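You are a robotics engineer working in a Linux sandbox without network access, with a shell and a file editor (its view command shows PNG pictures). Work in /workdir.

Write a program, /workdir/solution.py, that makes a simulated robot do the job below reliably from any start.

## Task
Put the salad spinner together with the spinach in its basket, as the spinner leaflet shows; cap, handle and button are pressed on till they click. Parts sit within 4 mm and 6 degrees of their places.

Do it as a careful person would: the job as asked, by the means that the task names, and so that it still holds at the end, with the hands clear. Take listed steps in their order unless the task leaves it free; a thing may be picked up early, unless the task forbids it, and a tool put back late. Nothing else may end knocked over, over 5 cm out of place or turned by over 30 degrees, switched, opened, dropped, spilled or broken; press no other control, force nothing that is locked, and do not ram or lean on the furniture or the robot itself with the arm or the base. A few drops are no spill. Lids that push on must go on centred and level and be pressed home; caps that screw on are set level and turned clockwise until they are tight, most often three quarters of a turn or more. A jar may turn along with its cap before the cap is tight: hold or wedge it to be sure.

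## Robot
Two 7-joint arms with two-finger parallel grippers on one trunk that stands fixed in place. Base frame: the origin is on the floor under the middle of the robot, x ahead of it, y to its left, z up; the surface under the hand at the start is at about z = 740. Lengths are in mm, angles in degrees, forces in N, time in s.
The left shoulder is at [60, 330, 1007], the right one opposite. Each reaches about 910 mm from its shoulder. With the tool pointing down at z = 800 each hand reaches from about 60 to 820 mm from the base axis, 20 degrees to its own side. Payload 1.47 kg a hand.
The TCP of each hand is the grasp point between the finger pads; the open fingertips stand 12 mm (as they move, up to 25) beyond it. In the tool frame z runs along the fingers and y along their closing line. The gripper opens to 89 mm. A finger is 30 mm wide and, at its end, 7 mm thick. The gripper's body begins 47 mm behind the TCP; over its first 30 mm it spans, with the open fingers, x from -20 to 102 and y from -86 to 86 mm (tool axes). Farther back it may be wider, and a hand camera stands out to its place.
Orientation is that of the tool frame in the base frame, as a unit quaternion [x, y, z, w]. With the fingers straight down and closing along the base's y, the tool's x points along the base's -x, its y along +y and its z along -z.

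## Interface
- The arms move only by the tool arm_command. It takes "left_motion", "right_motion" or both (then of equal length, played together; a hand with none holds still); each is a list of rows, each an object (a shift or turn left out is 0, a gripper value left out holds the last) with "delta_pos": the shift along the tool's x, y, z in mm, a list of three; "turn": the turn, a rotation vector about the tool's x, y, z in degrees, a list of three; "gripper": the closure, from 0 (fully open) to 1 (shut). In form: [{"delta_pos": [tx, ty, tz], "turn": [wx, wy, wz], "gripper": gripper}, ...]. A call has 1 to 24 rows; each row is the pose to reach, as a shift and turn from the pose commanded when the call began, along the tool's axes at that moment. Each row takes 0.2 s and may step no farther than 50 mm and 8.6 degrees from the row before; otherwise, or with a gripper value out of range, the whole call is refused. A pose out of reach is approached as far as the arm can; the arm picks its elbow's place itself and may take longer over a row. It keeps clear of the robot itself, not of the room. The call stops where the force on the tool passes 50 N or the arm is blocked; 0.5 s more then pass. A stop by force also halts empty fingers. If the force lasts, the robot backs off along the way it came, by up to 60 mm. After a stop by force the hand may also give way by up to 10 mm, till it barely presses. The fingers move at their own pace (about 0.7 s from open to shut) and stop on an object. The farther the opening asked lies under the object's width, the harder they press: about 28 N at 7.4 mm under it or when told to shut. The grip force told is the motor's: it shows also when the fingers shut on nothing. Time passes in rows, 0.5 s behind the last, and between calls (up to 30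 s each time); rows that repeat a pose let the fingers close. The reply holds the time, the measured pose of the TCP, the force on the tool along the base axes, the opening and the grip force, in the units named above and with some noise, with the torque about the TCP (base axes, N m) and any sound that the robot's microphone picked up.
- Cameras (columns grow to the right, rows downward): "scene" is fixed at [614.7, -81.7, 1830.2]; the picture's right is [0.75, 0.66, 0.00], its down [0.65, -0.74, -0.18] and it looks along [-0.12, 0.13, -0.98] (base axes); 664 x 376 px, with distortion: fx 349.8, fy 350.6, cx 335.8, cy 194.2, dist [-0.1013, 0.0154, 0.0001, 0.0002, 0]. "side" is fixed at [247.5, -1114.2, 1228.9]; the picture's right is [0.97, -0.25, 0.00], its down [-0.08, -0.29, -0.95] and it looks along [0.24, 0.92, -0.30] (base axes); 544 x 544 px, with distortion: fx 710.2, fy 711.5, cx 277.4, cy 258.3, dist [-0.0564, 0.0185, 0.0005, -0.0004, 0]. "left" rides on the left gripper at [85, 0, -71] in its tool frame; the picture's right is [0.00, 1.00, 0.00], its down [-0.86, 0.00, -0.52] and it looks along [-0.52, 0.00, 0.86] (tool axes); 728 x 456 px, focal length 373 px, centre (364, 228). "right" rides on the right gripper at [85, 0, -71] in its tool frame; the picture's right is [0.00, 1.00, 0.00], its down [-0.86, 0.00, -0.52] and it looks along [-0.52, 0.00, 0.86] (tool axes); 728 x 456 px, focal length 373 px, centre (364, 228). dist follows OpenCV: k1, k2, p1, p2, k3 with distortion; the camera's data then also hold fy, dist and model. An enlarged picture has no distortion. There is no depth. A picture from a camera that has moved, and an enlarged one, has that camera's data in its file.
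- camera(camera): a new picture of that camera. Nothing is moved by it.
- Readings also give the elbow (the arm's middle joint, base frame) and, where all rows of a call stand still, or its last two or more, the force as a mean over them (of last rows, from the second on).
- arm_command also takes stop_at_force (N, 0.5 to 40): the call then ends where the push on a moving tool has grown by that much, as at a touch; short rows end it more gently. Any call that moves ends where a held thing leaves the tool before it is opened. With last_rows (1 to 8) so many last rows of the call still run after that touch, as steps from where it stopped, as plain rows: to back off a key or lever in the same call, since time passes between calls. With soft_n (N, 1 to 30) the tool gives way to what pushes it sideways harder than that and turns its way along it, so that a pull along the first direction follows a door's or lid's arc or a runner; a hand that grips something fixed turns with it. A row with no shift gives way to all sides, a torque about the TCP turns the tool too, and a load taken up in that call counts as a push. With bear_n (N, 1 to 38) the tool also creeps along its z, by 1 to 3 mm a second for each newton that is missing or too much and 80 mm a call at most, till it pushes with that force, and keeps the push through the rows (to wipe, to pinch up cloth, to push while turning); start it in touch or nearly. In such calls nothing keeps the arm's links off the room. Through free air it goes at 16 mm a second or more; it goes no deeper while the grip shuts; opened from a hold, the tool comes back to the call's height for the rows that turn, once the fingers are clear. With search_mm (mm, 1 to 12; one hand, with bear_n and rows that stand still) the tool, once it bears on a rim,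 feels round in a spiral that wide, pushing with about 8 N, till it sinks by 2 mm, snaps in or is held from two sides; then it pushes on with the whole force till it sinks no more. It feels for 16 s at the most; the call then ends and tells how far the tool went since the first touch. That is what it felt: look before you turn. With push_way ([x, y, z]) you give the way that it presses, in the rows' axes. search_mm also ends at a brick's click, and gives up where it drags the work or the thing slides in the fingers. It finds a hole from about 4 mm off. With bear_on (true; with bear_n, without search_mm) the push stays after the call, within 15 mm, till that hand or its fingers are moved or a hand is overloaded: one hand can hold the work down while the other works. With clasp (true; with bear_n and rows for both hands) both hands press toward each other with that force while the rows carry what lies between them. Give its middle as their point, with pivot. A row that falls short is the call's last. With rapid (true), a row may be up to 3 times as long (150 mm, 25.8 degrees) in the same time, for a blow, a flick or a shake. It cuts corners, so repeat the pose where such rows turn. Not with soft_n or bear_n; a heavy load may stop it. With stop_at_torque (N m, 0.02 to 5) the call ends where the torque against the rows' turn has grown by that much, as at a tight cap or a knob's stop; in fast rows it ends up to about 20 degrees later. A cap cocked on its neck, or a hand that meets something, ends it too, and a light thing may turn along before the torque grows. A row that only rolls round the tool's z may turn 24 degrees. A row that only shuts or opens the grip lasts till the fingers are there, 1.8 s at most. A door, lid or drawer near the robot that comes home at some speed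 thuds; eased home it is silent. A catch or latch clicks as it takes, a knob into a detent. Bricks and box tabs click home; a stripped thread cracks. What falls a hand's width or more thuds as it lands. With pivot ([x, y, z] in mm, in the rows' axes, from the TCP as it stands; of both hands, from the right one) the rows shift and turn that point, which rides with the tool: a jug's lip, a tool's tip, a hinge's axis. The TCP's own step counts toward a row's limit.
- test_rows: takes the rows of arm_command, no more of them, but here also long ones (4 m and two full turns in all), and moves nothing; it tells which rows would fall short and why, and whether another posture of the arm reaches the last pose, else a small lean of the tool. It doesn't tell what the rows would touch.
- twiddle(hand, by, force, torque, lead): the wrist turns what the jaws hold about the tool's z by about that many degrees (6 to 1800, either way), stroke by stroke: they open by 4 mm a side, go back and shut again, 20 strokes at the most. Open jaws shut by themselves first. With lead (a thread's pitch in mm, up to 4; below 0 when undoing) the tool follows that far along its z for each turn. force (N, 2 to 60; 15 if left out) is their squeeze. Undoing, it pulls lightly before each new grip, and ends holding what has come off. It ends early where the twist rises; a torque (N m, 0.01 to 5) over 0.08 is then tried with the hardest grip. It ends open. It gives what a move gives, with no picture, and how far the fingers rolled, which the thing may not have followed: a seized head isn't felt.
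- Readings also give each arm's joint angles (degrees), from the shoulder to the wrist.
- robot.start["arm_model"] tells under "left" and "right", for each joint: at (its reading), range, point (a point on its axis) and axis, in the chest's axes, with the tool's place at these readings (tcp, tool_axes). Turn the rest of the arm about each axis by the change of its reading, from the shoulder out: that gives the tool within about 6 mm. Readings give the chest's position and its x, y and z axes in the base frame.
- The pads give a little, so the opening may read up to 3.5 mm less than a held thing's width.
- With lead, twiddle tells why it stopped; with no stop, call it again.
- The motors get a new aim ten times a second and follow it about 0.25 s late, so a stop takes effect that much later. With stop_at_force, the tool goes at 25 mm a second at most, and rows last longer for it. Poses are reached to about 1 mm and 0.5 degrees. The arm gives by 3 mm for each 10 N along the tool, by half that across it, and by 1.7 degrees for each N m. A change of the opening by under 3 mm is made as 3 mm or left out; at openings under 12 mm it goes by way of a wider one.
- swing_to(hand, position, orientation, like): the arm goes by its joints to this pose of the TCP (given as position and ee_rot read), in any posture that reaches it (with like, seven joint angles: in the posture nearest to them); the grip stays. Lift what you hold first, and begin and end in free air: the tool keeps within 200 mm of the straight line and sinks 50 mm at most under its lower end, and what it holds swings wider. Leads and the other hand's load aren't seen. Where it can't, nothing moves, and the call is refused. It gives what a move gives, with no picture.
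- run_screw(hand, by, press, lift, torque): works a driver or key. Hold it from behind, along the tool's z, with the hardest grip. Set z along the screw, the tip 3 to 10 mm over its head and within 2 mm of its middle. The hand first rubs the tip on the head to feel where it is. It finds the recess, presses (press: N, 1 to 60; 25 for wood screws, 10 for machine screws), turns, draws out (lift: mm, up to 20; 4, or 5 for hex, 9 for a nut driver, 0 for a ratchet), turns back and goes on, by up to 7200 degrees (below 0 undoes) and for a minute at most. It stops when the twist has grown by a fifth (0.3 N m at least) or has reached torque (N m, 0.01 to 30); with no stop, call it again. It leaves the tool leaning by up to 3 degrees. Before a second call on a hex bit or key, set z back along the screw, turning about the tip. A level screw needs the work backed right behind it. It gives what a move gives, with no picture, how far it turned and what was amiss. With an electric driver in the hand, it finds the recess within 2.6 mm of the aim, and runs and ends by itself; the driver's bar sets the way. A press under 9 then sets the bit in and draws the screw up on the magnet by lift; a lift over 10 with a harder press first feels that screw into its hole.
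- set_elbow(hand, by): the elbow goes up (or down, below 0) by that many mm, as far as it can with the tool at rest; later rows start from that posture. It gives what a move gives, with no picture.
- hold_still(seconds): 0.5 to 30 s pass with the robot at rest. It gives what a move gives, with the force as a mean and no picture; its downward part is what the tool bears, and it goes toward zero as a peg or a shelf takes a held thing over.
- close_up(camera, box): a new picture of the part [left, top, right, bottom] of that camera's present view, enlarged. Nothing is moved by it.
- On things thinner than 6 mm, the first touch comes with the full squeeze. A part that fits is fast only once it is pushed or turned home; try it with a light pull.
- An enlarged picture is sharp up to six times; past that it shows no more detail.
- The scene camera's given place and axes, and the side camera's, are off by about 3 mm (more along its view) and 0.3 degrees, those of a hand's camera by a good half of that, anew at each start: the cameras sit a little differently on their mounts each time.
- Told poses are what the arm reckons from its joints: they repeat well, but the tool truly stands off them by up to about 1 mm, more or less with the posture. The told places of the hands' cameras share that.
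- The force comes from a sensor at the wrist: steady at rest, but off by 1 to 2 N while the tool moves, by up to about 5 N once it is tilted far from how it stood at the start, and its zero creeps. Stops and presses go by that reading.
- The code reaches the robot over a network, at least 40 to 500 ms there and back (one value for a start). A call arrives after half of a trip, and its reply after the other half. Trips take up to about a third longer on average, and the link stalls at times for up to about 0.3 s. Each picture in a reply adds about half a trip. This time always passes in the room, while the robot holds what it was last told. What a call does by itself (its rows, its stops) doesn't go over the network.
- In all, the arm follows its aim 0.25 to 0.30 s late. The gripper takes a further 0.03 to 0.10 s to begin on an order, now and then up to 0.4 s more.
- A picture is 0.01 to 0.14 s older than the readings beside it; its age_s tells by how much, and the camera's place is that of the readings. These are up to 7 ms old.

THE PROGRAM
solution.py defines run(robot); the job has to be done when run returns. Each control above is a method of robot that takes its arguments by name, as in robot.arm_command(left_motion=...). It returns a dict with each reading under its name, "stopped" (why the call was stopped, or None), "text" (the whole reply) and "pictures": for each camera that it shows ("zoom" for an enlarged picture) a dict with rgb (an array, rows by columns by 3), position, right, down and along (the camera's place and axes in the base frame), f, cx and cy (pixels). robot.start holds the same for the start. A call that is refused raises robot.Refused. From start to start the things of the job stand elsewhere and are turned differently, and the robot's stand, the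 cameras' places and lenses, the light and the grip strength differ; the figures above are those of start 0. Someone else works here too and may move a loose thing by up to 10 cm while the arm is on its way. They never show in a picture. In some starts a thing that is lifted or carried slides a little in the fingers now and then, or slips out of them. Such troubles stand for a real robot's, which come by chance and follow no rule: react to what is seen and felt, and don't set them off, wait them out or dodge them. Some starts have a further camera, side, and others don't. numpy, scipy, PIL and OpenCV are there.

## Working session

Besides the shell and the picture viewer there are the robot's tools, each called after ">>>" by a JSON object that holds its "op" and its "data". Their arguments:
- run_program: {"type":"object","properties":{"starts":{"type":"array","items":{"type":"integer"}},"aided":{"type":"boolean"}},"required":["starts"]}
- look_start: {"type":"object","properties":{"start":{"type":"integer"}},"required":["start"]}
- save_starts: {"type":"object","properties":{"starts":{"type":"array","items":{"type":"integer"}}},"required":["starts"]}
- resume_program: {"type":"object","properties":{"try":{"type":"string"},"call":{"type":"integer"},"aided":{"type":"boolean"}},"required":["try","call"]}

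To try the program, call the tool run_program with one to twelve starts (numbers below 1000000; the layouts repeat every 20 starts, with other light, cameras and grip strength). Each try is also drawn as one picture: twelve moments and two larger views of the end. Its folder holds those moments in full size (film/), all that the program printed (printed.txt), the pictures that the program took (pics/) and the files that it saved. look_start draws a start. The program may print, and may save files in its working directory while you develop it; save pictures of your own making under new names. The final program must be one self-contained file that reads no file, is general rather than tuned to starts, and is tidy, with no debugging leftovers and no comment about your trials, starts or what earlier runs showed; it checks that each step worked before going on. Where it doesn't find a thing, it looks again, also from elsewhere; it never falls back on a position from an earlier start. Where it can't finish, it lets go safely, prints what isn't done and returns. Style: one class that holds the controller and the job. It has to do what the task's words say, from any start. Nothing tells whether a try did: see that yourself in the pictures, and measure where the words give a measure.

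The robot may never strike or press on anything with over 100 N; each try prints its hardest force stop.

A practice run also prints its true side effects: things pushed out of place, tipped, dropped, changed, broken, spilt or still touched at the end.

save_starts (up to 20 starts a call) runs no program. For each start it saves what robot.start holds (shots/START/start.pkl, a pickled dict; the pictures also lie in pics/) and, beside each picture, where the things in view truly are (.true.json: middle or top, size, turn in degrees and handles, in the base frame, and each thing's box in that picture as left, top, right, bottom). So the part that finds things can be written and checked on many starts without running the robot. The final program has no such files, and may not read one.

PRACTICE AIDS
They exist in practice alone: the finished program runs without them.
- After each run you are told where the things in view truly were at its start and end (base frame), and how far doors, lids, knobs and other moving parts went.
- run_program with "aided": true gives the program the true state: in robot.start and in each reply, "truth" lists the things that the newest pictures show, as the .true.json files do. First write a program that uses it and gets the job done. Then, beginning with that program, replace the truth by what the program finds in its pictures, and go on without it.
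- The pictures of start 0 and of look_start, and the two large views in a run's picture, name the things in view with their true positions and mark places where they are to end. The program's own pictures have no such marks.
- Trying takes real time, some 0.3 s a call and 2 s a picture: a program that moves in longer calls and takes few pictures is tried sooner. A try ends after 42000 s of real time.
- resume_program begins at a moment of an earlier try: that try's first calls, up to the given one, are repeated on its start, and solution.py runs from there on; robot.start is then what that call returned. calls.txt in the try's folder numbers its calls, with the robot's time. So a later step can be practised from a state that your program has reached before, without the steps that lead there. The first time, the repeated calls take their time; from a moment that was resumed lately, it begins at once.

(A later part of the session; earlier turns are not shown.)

```bash
cd /workdir && wc -l src/* tails/* && cat build.sh
```

```text
   68 src/a_geometry.py
  113 src/b_shapes.py
   53 src/c_parts.py
  124 src/d_vision.py
  132 src/e_search.py
   94 src/f_arm.py
   98 src/g_plan.py
  655 src/h_job.py
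   46 tails/collect.py
   26 tails/drop.py
   24 tails/elbow.py
   66 tails/log.py
 1499 total
#!/bin/bash
cd /workdir; cat src/[a-y]_*.py $(for t in "$@"; do echo tails/$t.py; done) > solution.py; python3 -m py_compile solution.py
```

```bash
cd /workdir && cat src/h_job.py
```

```text
# ------------------------------------------------------------------- the job

class SpinnerJob:
    """Finds the parts with the hand cameras and puts them together. Troubles are raised as RuntimeError."""

    def __init__(self, robot):
        self.robot, self.state = robot, dict(robot.start)
        chest = frame(self.state['chest position'], np.transpose(self.state['chest axes']))
        self.shoulder = {hand: apply(chest, self.state['arm_model'][hand]['point'][1]) for hand in SIDE}
        self.lens = {hand: {} for hand in SIDE}
        self.bowl = Record(name='bowl', part=PARTS['bowl'], pose=None, seated=True)
        self.steps = leaflet_steps()
        self.things = [self.bowl, *self.steps]
        self.named = {thing.name: thing for thing in self.things}
        self.ground = np.full(AREA, TRAY, np.float32)
        self.held, self.last_hand, self.clicks, self.shunned = None, 'left', 0, []

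    # ---- moving

    def tool(self, hand):
        return frame(self.state[hand + '_position'], Rotation.from_quat(self.state[hand + '_ee_rot']).as_matrix())

    def opening(self, hand):
        return self.state[hand + '_opening']

    def squeeze(self, hand):
        return self.state[hand + '_grip_force']

    def load(self, hand):
        return self.held.thing if self.held and self.held.hand == hand else None

    def command(self, hand, rows, **options):
        """Play some rows. Returns why they were stopped, or None."""
        try:
            reply = self.robot.arm_command(**{hand + '_motion': rows}, **options)
        except self.robot.Refused as refusal:
            raise RuntimeError(f'a move was refused: {refusal}') from None
        self.state.update(reply)
        self.clicks += bool(re.search('heard:.*(snap|click)', reply['text']))
        if self.load(hand):
            self.held.thing.pose = self.tool(hand) @ inverse(self.held.grip)
        return reply['stopped']

    def follow(self, hand, path, pace, **options):
        """Go through some poses at so many mm a row. Returns why the hand did not get to the last, or None."""
        while path:
            path = in_steps([self.tool(hand), *path], pace)
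            shifts = [inverse(self.tool(hand)) @ pose for pose in path[:24]]
            rows = [{'delta_pos': shift[:3, 3].tolist(), 'turn': turn_of(shift).tolist()} for shift in shifts]
            stopped = self.command(hand, rows, **options)
            self.check_hold()
            if stopped and 'left the tool' not in stopped:
                return stopped
            if OUT_OF_REACH in self.state['text'] and max(gap(self.tool(hand), path[:24][-1])) > 2:
                return OUT_OF_REACH
            path = path[1 + np.argmin([sum(gap(self.tool(hand), pose)) for pose in path]) if stopped else 24:]
        return None

    def move(self, hand, *path, pace=20):
        stopped = self.follow(hand, path, pace)
        if stopped:
            self.give_up(path[-1], f'the {hand} arm was stopped: {stopped}')

    def feel(self, hand, goal, pace=2.5, force=3):
        """Go gently towards a pose, till the hand touches something. Returns how far above it the hand is."""
        if self.follow(hand, [goal], pace, stop_at_force=force) == OUT_OF_REACH:
            self.give_up(goal, f'the {hand} arm cannot reach its goal')
        return self.tool(hand)[2, 3] - goal[2, 3]

    def give_up(self, goal, trouble):
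        """Raise a trouble, and keep away from the pose at which it came."""
        self.shunned.append(goal)
        raise RuntimeError(trouble)

    def rise(self, hand, by):
        self.move(hand, shifted(self.tool(hand), by * Z), pace=10)

    def bear(self, hand, force, **options):
        """Push straight down with a force."""
        way = -self.tool(hand)[2, :3]
        self.command(hand, [{'delta_pos': [0, 0, 0]}] * 8, bear_n=force, push_way=way.tolist(), **options)

    def set_fingers(self, hand, opening):
        if abs(opening - self.opening(hand)) > 1.5:
            self.command(hand, [{'gripper': float(np.clip(1 - opening / WIDEST, 0, 1))}])

    def relief(self, but=None):
        """A map of the heights of all that is known to be on the table."""
        heights = self.ground.copy()
        for thing in self.things:
            if thing.pose is not None and thing is not but:
                points = apply(thing.pose, thing.part.cloud)
                np.maximum.at(heights, cells(points), points[:, 2])
        return heights

    def overhead(self, hand, poses):
        """These poses, raised as far as the hand and its load need to pass over everything."""
        load, points = self.load(hand), hand_points(self.opening(hand))
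        if load:
            points, floor = np.vstack([points, apply(inverse(self.held.grip), load.part.cloud[::7])]), TRAY + 5
        elif self.bowl.pose is None:
            floor = TABLE + 200
        else:
            floor = max(thing.pose[2, 3] + thing.part.height for thing in self.things if thing.seated)
        heights = np.maximum(widened(self.relief(but=load), 15), floor) + 18
        return [shifted(pose, max(0, sunk(heights, apply(pose, points))) * Z) for pose in poses]

    def crossing(self, hand, goal):
        """Poses from the hand's to a goal, with the wrist turning the way round that its last joint allows."""
        start, shoulder = self.tool(hand), self.shoulder[hand]
        joint = -SIDE[hand] * self.state[hand + '_joint angles'][6]
        skew = wrap(joint - wrist_roll(shoulder, start))
        last = np.clip(wrap(wrist_roll(shoulder, goal) + skew), -172, 172)
        poses = [(start + share * (goal - start), joint + share * (last - joint)) for share in np.linspace(0, 1, 25)]
        return [rolled(shoulder, pose[:3, 3], unit(pose[:3, 2]), roll - skew) for pose, roll in poses]

    def travel(self, hand, goal, opening=None):
        """Rise above everything, cross over, and come down gently on a pose."""
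        self.unwind(hand, 95)
        if not (self.cross(hand, goal) or self.cross(hand, goal)):
            self.unwind(hand, 0)
            if not self.cross(hand, goal):
                self.give_up(goal, f'the {hand} arm cannot reach its goal')
        if opening is not None:
            self.set_fingers(hand, opening)
        if self.tool(hand)[2, 3] > goal[2, 3] + 3 and self.feel(hand, goal, pace=5, force=6) > 4:
            self.give_up(goal, f'something is in the way of the {hand} hand')

    def cross(self, hand, goal):
        """Cross over to a pose, with a load as low as may be. Returns whether the hand is then above that pose."""
        path, pace = self.crossing(hand, goal), 35
        if self.load(hand):
            low = [shifted(pose, min(0, path[0][2, 3] - pose[2, 3]) * Z) for pose in path[:-1]]
            path, pace = ramped(self.overhead(hand, [*low, goal])), 25
        else:
            path = self.overhead(hand, path)
        if path[0][2, 3] > self.tool(hand)[2, 3] + 3:
            self.follow(hand, path[:1], 20)
        if self.tool(hand)[2, 3] > path[0][2, 3] - 12 and self.follow(hand, path[1:], pace) not in (None, OUT_OF_REACH):
            raise RuntimeError(f'the {hand} arm has met something')
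        distance, angle = gap(self.tool(hand), path[-1])
        return distance < 8 and angle < 4

    def unwind(self, hand, limit):
        """Swing an arm back to its plain posture if its upper arm is twisted by more than a limit."""
        rest = rolled(self.shoulder[hand], np.array([400, 260 * SIDE[hand], TABLE + 320]), -Z, 0)
        if abs(self.state[hand + '_joint angles'][2]) < limit:
            return
        if self.cross(hand, rest) or self.cross(hand, rest) or self.tool(hand)[2, 3] > TABLE + 200:
            quaternion = Rotation.from_matrix(rest[:3, :3]).as_quat()
            try:
                self.state.update(self.robot.swing_to(hand=hand, position=rest[:3, 3].tolist(),
                                                      orientation=quaternion.tolist(), like=PLAIN_POSTURE))
            except self.robot.Refused:
                print(f'The {hand} arm keeps its posture.')

    def effort(self, hand, pose):
        """How awkward a pose is, counting against it that it has failed before."""
        failed = sum(distance < 150 and angle < 20 for distance, angle in (gap(pose, bad) for bad in self.shunned))
        return strain(self.shoulder[hand], pose) + 8 * failed

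    def detour(self, hand, pose):
        """The cost of going to a pose: its effort, that of leaving it upwards, and the turn of the wrist."""
        shoulder = self.shoulder[hand]
        roll = wrist_roll(shoulder, pose) - wrist_roll(shoulder, self.tool(hand))
        return self.effort(hand, pose) + strain(shoulder, shifted(pose, 35 * Z)) + abs(roll) / 90

    def look_at(self, hand, place, distance, slant=0):
        """Bring a hand's camera over a place."""
        poses = [looking(place, distance, yaw, slant) for yaw in range(0, 360, 30)]
        self.travel(hand, min(poses, key=lambda pose: self.detour(hand, pose)), WIDEST)

    def post(self, hand):
        """Where an idle hand waits, with its camera on the spinner."""
        return looking(self.bowl.pose[:3, 3] + 70 * Z, 450, -90 * SIDE[hand], 55)

    def hand_for(self, place):
        """The hand on the side of a place; the other one is sent to its post."""
        aside = place[1] - self.bowl.pose[1, 3]
        hand = self.last_hand if abs(aside) < 90 else 'left' if aside > 0 else 'right'
        self.park(OTHER[hand])
        return hand

    def park(self, hand):
        if gap(self.tool(hand), self.post(hand))[0] > 25:
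            self.travel(hand, self.post(hand), WIDEST)

    # ---- seeing

    def photo(self, hand):
        picture = self.robot.camera(camera=hand)['pictures'][hand]
        return make_view(picture, self.tool(hand), self.opening(hand), **self.lens[hand])

    def zoom(self, hand, place, radius):
        """An enlarged view of what lies within a radius of a place."""
        local = apply(inverse(self.tool(hand) @ LENS), place)
        scale = FOCAL / max(local[2], 30)
        half = PICTURE / 2 * np.clip(2 * radius * scale / PICTURE[1], 1 / 6, 1)
        middle = np.clip(scale * local[:2] + PICTURE / 2, half, PICTURE - half)
        box = np.round([*(middle - half), *(middle + half)]).astype(int).tolist()
        picture = self.robot.close_up(camera=hand, box=box)['pictures']['zoom']
        return make_view(picture, self.tool(hand), self.opening(hand), **self.lens[hand])

    def covering(self, thing):
        """The shapes and poses of what may hide a thing on the spinner."""
        return [(other.part.shape, other.pose) for other in self.things
                if other is not thing and other.name != 'spinach' and self.over_spinner(other)]

    def survey(self):
        """Look down on the table with both hands: fix the cameras, and find the bowl, the parts and the leaflet."""
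        views = {}
        for hand in SIDE:
            self.travel(hand, looking(np.array([520, 260 * SIDE[hand], TRAY]), 430, 180, 0), WIDEST)
            picture = self.robot.camera(camera=hand)['pictures'][hand]
            raw = make_view(picture, self.tool(hand), self.opening(hand))
            self.lens[hand] = {'mount': camera_mount(raw), 'balance': colour_balance(raw)}
            views[hand] = make_view(picture, self.tool(hand), self.opening(hand), **self.lens[hand])
        if not self.search(self.bowl, views, np.array([520, 0, TABLE]), 330):
            raise RuntimeError('the bowl is not to be seen')
        self.bowl.pose = upright([*self.bowl.pose[:2, 3], TABLE], LID_YAW)
        self.fence(self.bowl.pose[0, 3] + 155)
        for thing in self.steps:
            self.search(thing, views, np.array([520, 0, TRAY]), 650)
        self.fence(max([self.bowl.pose[0, 3] + 155] + [
            thing.pose[0, 3] + thing.part.radius + 15 for thing in self.steps
            if thing.pose is not None and abs(thing.pose[1, 3] - self.bowl.pose[1, 3]) < 290]))

    def fence(self, foot):
        """Keep out of the slope behind the bowl on which the leaflet stands."""
        x, y = np.indices(AREA) * CELL
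        behind = np.abs(y - AREA[1] * CELL / 2 - self.bowl.pose[1, 3]) < 285
        self.ground = np.float32(np.clip(TABLE + 1.4 * (x - foot) * behind, TRAY, TABLE + 275))

    def search(self, thing, views, centre, reach):
        """Look for a thing in wide views, and make sure of each likely spot in an enlarged one."""
        found = [(score, place, hand) for hand, view in views.items()
                 for score, place in spots(view, thing.part, centre, reach, most=7)
                 if score > 0.22 and self.room_for(thing, place, view.origin)]
        for _, place, hand in sorted(found, key=lambda spot: -spot[0])[:4]:
            pose = self.identify(thing, hand, place)
            if pose is not None:
                thing.pose = pose
                return True
        return False

    def room_for(self, thing, place, eye):
        """Whether a place is not on the leaflet, nor seen through the spinner, nor that of another thing."""
        sight = place + (eye - place) * np.arange(0, 100, 20)[:, None] / (eye - place)[2]
        if self.bowl.pose is not None and np.hypot(*(sight - self.bowl.pose[:3, 3]).T[:2]).min() < 84:
            return False
        return self.ground[cells(place)] < TRAY + 40 and all(
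            np.linalg.norm((middle_of(other) - place)[:2]) > min(other.part.radius, thing.part.radius)
            for other in self.things if other is not thing and other.pose is not None)

    def identify(self, thing, hand, place):
        """The pose of a thing that rests at a place, or None if it is not there."""
        part = thing.part
        view = self.zoom(hand, place + part.height / 2 * Z, part.radius + 25)
        score, place = max(spots(view, part, place, 10, most=1), default=(0, place), key=lambda spot: spot[0])
        if thing.name == 'spinach':
            return upright(place) if score > 0.5 else None
        pose, score = pose_near(view, part, place, self.covering(thing), thing.name == 'handle' or thing.clicks is not None)
        return pose if score > 0.52 else None

    def search_spinner(self, hand, thing):
        """Look for a part that has fallen onto the spinner. Returns whether it is there."""
        if thing.name == 'spinach':
            return False
        deck = [*self.bowl.pose[:2, 3], min(self.seat_of(thing)[2, 3], TABLE + 99)]
        self.look_at(hand, deck, 330)
        for score, place in spots(self.photo(hand), thing.part, deck, 80, most=2):
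            pose = self.identify(thing, hand, place) if score > 0.15 else None
            if pose is not None:
                thing.pose = pose
                return True
        return False

    def inspect(self, hand, thing, reach=7, tilt=0.5, turn_known=True):
        """Measure a thing near where it is thought to be. Returns whether it is there."""
        part = thing.part
        view = self.zoom(hand, middle_of(thing), part.radius + part.height / 3 + reach + 5)
< truncated lines 284-358 >
...e @ thing.pose

    # ---- planning

    def seat_of(self, thing):
        return self.named[thing.base].pose @ frame(thing.seat)

    def crowding(self, but, opening):
        """A function that rates how close a hand at a pose comes to the things on the table."""
        heights, points = self.relief(but), hand_points(opening)
        layers = [(widened(heights, margin), cost) for margin, cost in ((0, 100), (2, 8), (6, 3), (12, 1))]
        return lambda pose: sum(cost for layer, cost in layers if sunk(layer, apply(pose, points)) > 0.5)

    def placings(self, thing, grip):
        """The tool poses that put a part, held in some way, on its seat."""
        if thing.name == 'spinach':
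            grip = frame(Z * (thing.middle + apply(inverse(grip), thing.middle * Z)[2]), pointing(0))
        return [pose @ grip for pose in spun(self.seat_of(thing), range(0, 360, thing.part.period or 15))]

    def rater(self, hand, thing):
        """A function that gives the cost of working at a tool pose with a part."""
        crowding, known = self.crowding(thing, thing.width + 9), {}

        def rate(pose):
            key = (np.round(pose, 2) + 0.0).tobytes()
            if key not in known:
                high = posture(self.shoulder[hand], np.array([*pose[:2, 3], TABLE + 180]), pose[:3, 2])[0]
                cost = self.effort(hand, pose) + 100 * (high > 646)
                known[key] = cost + (crowding(pose) if cost < 100 else 0)
            return known[key]
        return rate

    def plan(self, hand, thing):
        """The best way to hold a part, for taking it as it lies and for putting it on its seat."""
        rate, options = self.rater(hand, thing), []
        for pitch, grip in grips(thing):
            take = thing.pose @ grip
            slant = 180 - lean(take)
            if slant < 50 and rate(take) < 100:
                roll = wrist_roll(self.shoulder[hand], take)
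                cost = min(rate(put) + abs(wrist_roll(self.shoulder[hand], put) - roll) / 180
                           for put in self.placings(thing, grip))
                options.append((cost + rate(take) + slant / 3 + 8 * abs(take[2, 1]) + 3 * (pitch < -45), grip))
        cost, grip = min(options, key=lambda option: option[0], default=(100, None))
        if cost >= 100:
            raise RuntimeError(f'there is no way to take the {thing.name}')
        return grip

    # ---- handling

    def check_hold(self):
        """Raise if the part that should be in the fingers is not."""
        if self.held and (self.squeeze(self.held.hand) < 0.6 or self.opening(self.held.hand) < 1.5):
            thing, self.held = self.held.thing, None
            raise RuntimeError(f'the {thing.name} has slipped out of the fingers')

    def grasp(self, hand, thing):
        """Close the fingers on a part, on spinach only till it is felt. Returns whether the hold is as it should be."""
        if thing.name != 'spinach':
            self.set_fingers(hand, 0)
            return -4 < self.opening(hand) - thing.width < 2.5
        for opening, enough in ((43.3, 2.5), (40, 2.5), (36.7, 1.2), (33.5, 1.2)):
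            self.command(hand, [{'gripper': 1 - opening / WIDEST}] * 3)
            if self.squeeze(hand) > enough:
                return True
        return False

    def take(self, hand, thing):
        grip = self.plan(hand, thing)
        top = apply(thing.pose, thing.part.cloud)[:, 2].max()
        goal = thing.pose @ grip
        lift = (top + 15 - apply(goal, fingertip(thing.width) * Z)[2]) * Z
        self.travel(hand, shifted(goal, lift), thing.width + 9)
        if not self.inspect(hand, thing):
            raise RuntimeError(f'the {thing.name} is no longer where it was')
        goal = thing.pose @ grip
        self.move(hand, shifted(goal, lift - 4 * Z), pace=4)
        if self.feel(hand, goal) > max(3, RIM + 1 - apply(goal, fingertip(thing.width) * Z)[2]):
            self.give_up(goal, f'the fingers cannot get down to the {thing.name}')
        if self.state['stopped']:
            self.rise(hand, 1.2)
        if not self.grasp(hand, thing):
            self.set_fingers(hand, max(thing.width, self.opening(hand)) + 9)
            raise RuntimeError(f'the fingers do not close well on the {thing.name}')
        self.held = Record(hand=hand, thing=thing, grip=inverse(thing.pose) @ self.tool(hand), origin=thing.pose,
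                           tries=0)
        self.last_hand, thing.clicks = hand, self.clicks
        self.rise(hand, 20)

    def measure_hold(self):
        """See how the part sits in the fingers. Returns by how many mm or degrees it has slid or tilted."""
        hand, thing, before = self.held.hand, self.held.thing, self.held.thing.pose
        if thing.name == 'spinach':
            return 0
        part, axes = thing.part, self.tool(hand)[:3, :3]
        view = self.zoom(hand, middle_of(thing), part.radius + part.height / 3 + 12)
        spin = 4 * (thing.name in ('lid', 'gear', 'wheel'))
        pose, score = measure(view, part, [thing.pose], lattice(np.zeros(3), 4, 0.8, axes.T[:2]),
                              [2, 1, 1, 1, 2, spin], axes=axes, turn_known=thing.name != 'gear')
        if score < 0.55:
            pivot = frame(apply(thing.pose, [thing.at, 0, thing.middle]))
            guesses = [pivot @ frame(axes=turn(tilt)) @ inverse(pivot) @ thing.pose
                       for tilt in lattice(np.zeros(3), 24, 3, axes.T[1:2])]
            other, better = measure(view, part, guesses, lattice(np.zeros(3), 14, 1, axes.T[::2]),
                                    [2, 1, 2, 2, 3, spin], axes=axes)
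            if better > score + 0.05:
                pose, score = other, better
        if score > 0.3:
            thing.pose, self.held.grip = pose, inverse(pose) @ self.tool(hand)
        return max(apart(before, thing.pose), lean(inverse(before) @ thing.pose))

    def placing(self):
        hand, thing = self.held.hand, self.held.thing
        rate, now = self.rater(hand, thing), self.tool(hand)
        return min(self.placings(thing, self.held.grip), key=lambda put: rate(put) + gap(now, put)[1] / 60)

    def sight_seat(self, hand, thing):
        """Measure a seat with the camera of the hand that holds its part. Returns whether it is seen."""
        base, mark = self.named[thing.base], thing.mark
        view = self.zoom(hand, apply(base.pose, mark.cloud.mean(0)), 48)
        pose, score = measure(view, mark, [base.pose], lattice(np.zeros(3), 6, 0.75),
                              [2, 2, 0.4, 0, 0, 5 * bool(mark.period)], self.covering(base), turn_known=False)
        if score > 0.35:
            base.pose = level(pose, base.pose[2, 3], bearing(base.pose[:3, 0]), mark.period)
        return score > 0.35

    def put(self):
        hand, thing = self.held.hand, self.held.thing
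        self.held.tries += 1
        for _ in range(4):
            put = self.placing()
            if thing.mark:
                ahead = put[:3, 0] * [1, 1, 0]
                self.travel(hand, shifted(put, 40 * Z - ahead * (50 - (self.seat_of(thing) - put)[:3, 3] @ ahead)))
            else:
                self.travel(hand, self.overhead(hand, [put])[0])
            if self.measure_hold() > 3:
                continue
            if thing.mark and self.sight_seat(hand, thing) or not self.watch_spinner(OTHER[hand]):
                break
        else:
            raise RuntimeError(f'the {thing.name} and its seat do not stay where they are')
        put = min(self.placings(thing, self.held.grip), key=lambda pose: gap(pose, put)[1])
        height = self.tool(hand)[2, 3] - put[2, 3]
        self.move(hand, shifted(put, (height - 3) * Z), pace=12)
        self.move(hand, shifted(put, (height - 8) * Z), pace=3)
        if height > 45 and self.feel(hand, shifted(put, 28 * Z), pace=5, force=5) > 4:
            raise RuntimeError(f'something is in the way of the {thing.name}')
        self.insert(hand, thing, put)
        self.let_go()

    def insert(self, hand, thing, put):
        """Lower a held part onto its seat; if it catches, let it slide in, then feel for the way in."""
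        if thing.name == 'spinach':
            short, allowed = self.feel(hand, put, pace=2), 20
        else:
            short, allowed = self.feel(hand, shifted(put, -6 * Z), pace=2) - 6, 3.5
            for enough, options in ((2.5, {'soft_n': 1}), (allowed, {'search_mm': 4}))[:self.held.tries]:
                if short > enough:
                    self.bear(hand, 7, **options)
                    self.bear(hand, 1, soft_n=1)
                    self.check_hold()
                    short = self.tool(hand)[2, 3] - put[2, 3]
        if short > allowed:
            self.rise(hand, 25)
            raise RuntimeError(f'the {thing.name} does not go onto its seat')

    def let_go(self):
        hand, thing, self.held = self.held.hand, self.held.thing, None
        self.set_fingers(hand, thing.width + (6 if thing.name == 'spinach' else 9))
        self.rise(hand, 30)

    def put_back(self):
        hand, goal = self.held.hand, self.held.origin @ self.held.grip
        self.travel(hand, shifted(goal, 30 * Z))
        self.feel(hand, shifted(goal, -10 * Z))
        self.let_go()

    def confirm(self, hand, thing):
        """See whether a part sits on its seat, and count it to the spinner if it does. Returns whether it is seen."""
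        if thing.name == 'spinach':
            return self.count_spinach(hand, thing)
        seat, part = self.seat_of(thing), thing.part
        thing.pose, thing.seated, last = seat, False, thing.pose
        self.look_at(hand, middle_of(thing), 190 + 1.3 * part.radius, slant=15)
        if not self.inspect(hand, thing, tilt=2, turn_known=False):
            thing.pose = last
            return False
        proud = thing.pose[2, 3] - seat[2, 3] + part.radius * np.radians(lean(thing.pose))
        twist = abs(wrap(bearing(thing.pose[:3, 0]) - bearing(seat[:3, 0]))) * (thing.name == 'wheel')
        if apart(thing.pose, seat) < 7 and proud < 4.2 and twist < 4:
            thing.pose = level(thing.pose, seat[2, 3], bearing(seat[:3, 0]), part.period)
            if not thing.mark:
                self.move_spinner(shifted(self.bowl.pose, (thing.pose - self.bowl.pose)[:3, 3] * [1, 1, 0]))
            thing.seated = True
        return True

    def count_spinach(self, hand, thing):
        """See whether one more bunch is in the basket, and choose a free seat for the next."""
        basket, bunches = self.named['basket'].pose, [other for other in self.steps if other.name == 'spinach']
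        self.look_at(hand, basket[:3, 3], 300)
        bearings = spinach_bearings(self.zoom(hand, basket[:3, 3], 65), basket)
        thing.seated = len(bearings) > sum(bunch.seated for bunch in bunches)
        free = max(range(0, 360, 5), key=lambda angle: min([120, *np.abs(wrap(np.subtract(bearings, angle)))]))
        for bunch in bunches:
            if bunch.seated and bearings:
                bunch.pose = upright(basket[:3, 3] + 33 * heading(bearings.pop(0)) + 3 * Z)
            else:
                bunch.seat = 31.5 * heading(free - bearing(basket[:3, 0])) + 8 * Z
        return thing.seated

    def gauge_base(self, thing):
        """Measure the part that is to carry a thing, with the hand that is going to bring it."""
        base, before = self.named[thing.base], self.named[thing.base].pose
        hand = self.hand_for(middle_of(thing) if thing.pose is not None else before[:3, 3])
        self.look_at(hand, middle_of(base), 190 + 1.5 * base.part.radius, slant=10)
        if self.inspect(hand, base, turn_known=False):
            base.pose = level(base.pose, before[2, 3], bearing(before[:3, 0]), base.part.period)
        else:
            self.watch_spinner(OTHER[hand])

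    def assemble(self, thing):
        """Bring a part onto its seat, from wherever it is now."""
        if self.held and self.held.tries >= 2:
            self.put_back()
        if not self.held:
            hand, fallen = self.last_hand, thing.clicks is not None and apart(thing.pose, self.bowl.pose) < 130
            if not (fallen and (self.confirm(hand, thing) or self.search_spinner(hand, thing))):
                if thing.name not in ('spinach', 'gear'):
                    self.gauge_base(thing)
                hand = self.find(thing)
            if not thing.seated:
                self.take(hand, thing)
        if self.held:
            self.put()
            self.confirm(self.last_hand, thing)
        if not thing.seated:
            raise RuntimeError(f'the {thing.name} is not seen on its seat')
        if thing.click and self.clicks == thing.clicks:
            self.press(thing)

    def press(self, thing):
        """Press a part down with the shut fingers, harder and harder, till it clicks."""
        place = apply(thing.pose, thing.part.height * Z) + fingertip(0) * Z
        hand, goal = min(((hand, frame(place, pointing(yaw))) for hand in SIDE for yaw in range(0, 360, 30)),
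                         key=lambda choice: self.detour(*choice) + 4 * (choice[0] != self.last_hand))
        self.park(OTHER[hand])
        self.travel(hand, shifted(goal, 20 * Z), 0)
        self.move(hand, shifted(goal, 12 * Z), pace=3)
        if not 2 < self.feel(hand, shifted(goal, -6 * Z), pace=2) < 10:
            raise RuntimeError(f'the {thing.name} is not felt where it was seen')
        forces = []
        for force in (4, 8, 14, 20, 26, 32, 38):
            if self.clicks == thing.clicks:
                self.bear(hand, force, soft_n=1)
                forces.append(force)
        for force in (*forces[-2::-1], 1):
            self.bear(hand, force, soft_n=1)
        self.rise(hand, 25)
        if self.clicks == thing.clicks:
            raise RuntimeError(f'the {thing.name} does not click')

    # ---- the whole job

    def persist(self, action, *arguments):
        """Do something, and try again when there is trouble."""
        for tries_left in range(7, -1, -1):
            try:
                return action(*arguments)
            except RuntimeError as trouble:
                if not tries_left:
                    raise
                print(f'Trying again: {trouble}.')

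    def withdraw(self):
        """Put back what is still held, and take the hands clear."""
        if self.held:
            self.put_back()
        if self.bowl.pose is not None:
            for hand in SIDE:
                self.park(hand)

    def run(self):
        try:
            self.persist(self.survey)
            for thing in self.steps:
                self.persist(self.assemble, thing)
            print('The salad spinner is together.')
        except RuntimeError as trouble:
            print(f'Stopped because {trouble}. Not in place:', ', '.join(t.name for t in self.steps if not t.seated))
        try:
            self.persist(self.withdraw)
        except RuntimeError as trouble:
            print(f'The hands may not be clear: {trouble}.')


def run(robot):
    SpinnerJob(robot).run()
```

```bash
cd /workdir && sed -n 280,362p src/h_job.py
```

```text
    def inspect(self, hand, thing, reach=7, tilt=0.5, turn_known=True):
        """Measure a thing near where it is thought to be. Returns whether it is there."""
        part = thing.part
        view = self.zoom(hand, middle_of(thing), part.radius + part.height / 3 + reach + 5)
        if thing.name == 'spinach':
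            return any(score > 0.4 and np.linalg.norm(place - thing.pose[:3, 3]) < reach
                       for score, place in spots(view, part, thing.pose[:3, 3], reach + 4, most=1))
        tilt = max(tilt, 2 * (lean(thing.pose) > 2))
        pose, score = measure(view, part, [thing.pose], lattice(np.zeros(3), reach, 1),
                              [2, 2, 1 + tilt, tilt, tilt, 5 * bool(part.period or lean(thing.pose) > 5)],
                              self.covering(thing), turn_known=turn_known)
        if score > 0.4:
            thing.pose = pose
        return score > 0.4

    def over_spinner(self, thing):
        return thing.pose is not None and self.bowl.pose is not None and apart(thing.pose, self.bowl.pose) < 120 and (
            thing.seated or middle_of(thing)[2] > TABLE + 60 or apart(thing.pose, self.bowl.pose) < 60)

    def find(self, thing):
        """Look for a loose part where it was last, then all over the table. Returns the hand that is to take it."""
        x, y = self.bowl.pose[:2, 3]
        places = [np.array([x + dx, y + side * dy, TRAY]) for dx, dy in ((-30, 270), (90, 430), (-130, 120))
                  for side in (1, -1)]
        if thing.pose is not None:
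            last = np.array([*middle_of(thing)[:2], TRAY])
            places = [last, *sorted(places, key=lambda place: np.linalg.norm(place - last))]
        for place in places:
            hand = self.hand_for(place)
            self.unwind(hand, 35)
            self.look_at(hand, place, 400)
            view = self.photo(hand)
            if self.search(thing, {hand: view}, place, 40) or self.search(thing, {hand: view}, place, 330):
                self.review(thing, hand, view)
                return self.hand_for(middle_of(thing))
        raise RuntimeError(f'the {thing.name} is not to be seen')

    def review(self, thing, hand, view):
        """Follow up those of a thing's neighbours that are no longer where they were."""
        for other in self.steps:
            if other is not thing and not other.seated and other.pose is not None and apart(other.pose, thing.pose) < 220:
                place = np.array([*middle_of(other)[:2], TRAY])
                if max((score for score, _ in spots(view, other.part, place, 5, most=1)), default=1) < 0.2:
                    self.search(other, {hand: view}, place, 120)

    def watch_spinner(self, hand):
        """See from a hand's post whether the spinner has been moved, and follow it. Returns whether it has."""
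        self.park(hand)
        pose = self.bowl_near(hand, self.bowl.pose)
        if pose is None:
            pose = self.bowl_near(hand, best_shift(self.photo(hand), BOWL_FROM_ASIDE.shape, [self.bowl.pose],
                                                   lattice(np.zeros(3), 130, 2.5), self.covering(self.bowl), blur=1.5))
        if pose is None:
            raise RuntimeError('the spinner is not to be seen')
        if apart(pose, self.bowl.pose) < 4:
            return False
        before, top = self.bowl.pose, self.named['lid' if self.named['lid'].seated else 'disc']
        self.move_spinner(upright([*pose[:2, 3], TABLE], bearing(pose[:3, 0])))
        if top.seated:
            view = self.zoom(hand, middle_of(top), top.part.radius + 20)
            pose, score = measure(view, top.part, [top.pose], lattice(np.zeros(3), 8, 1), [2, 2, 1, 0, 0, 5],
                                  self.covering(top), turn_known=False)
            if score > 0.4:
                pose = level(pose, top.pose[2, 3], bearing(top.pose[:3, 0]), top.part.period)
                self.move_spinner(pose @ inverse(top.pose) @ self.bowl.pose)
        return apart(before, self.bowl.pose) > 4

    def bowl_near(self, hand, guess):
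        view = self.zoom(hand, guess[:3, 3] + 45 * Z, 110)
        pose, score = measure(view, BOWL_FROM_ASIDE, [guess], lattice(np.zeros(3), 10, 1), [3, 3, 0.5, 0, 0, 0],
                              self.covering(self.bowl))
        return pose if score > 0.36 else None

    def move_spinner(self, pose):
        """Note that the bowl has a new pose, and all that sits in it too."""
        change = pose @ inverse(self.bowl.pose)
        for thing in self.things:
            if thing.seated:
                thing.pose = change @ thing.pose

    # ---- planning

    def seat_of(self, thing):
```

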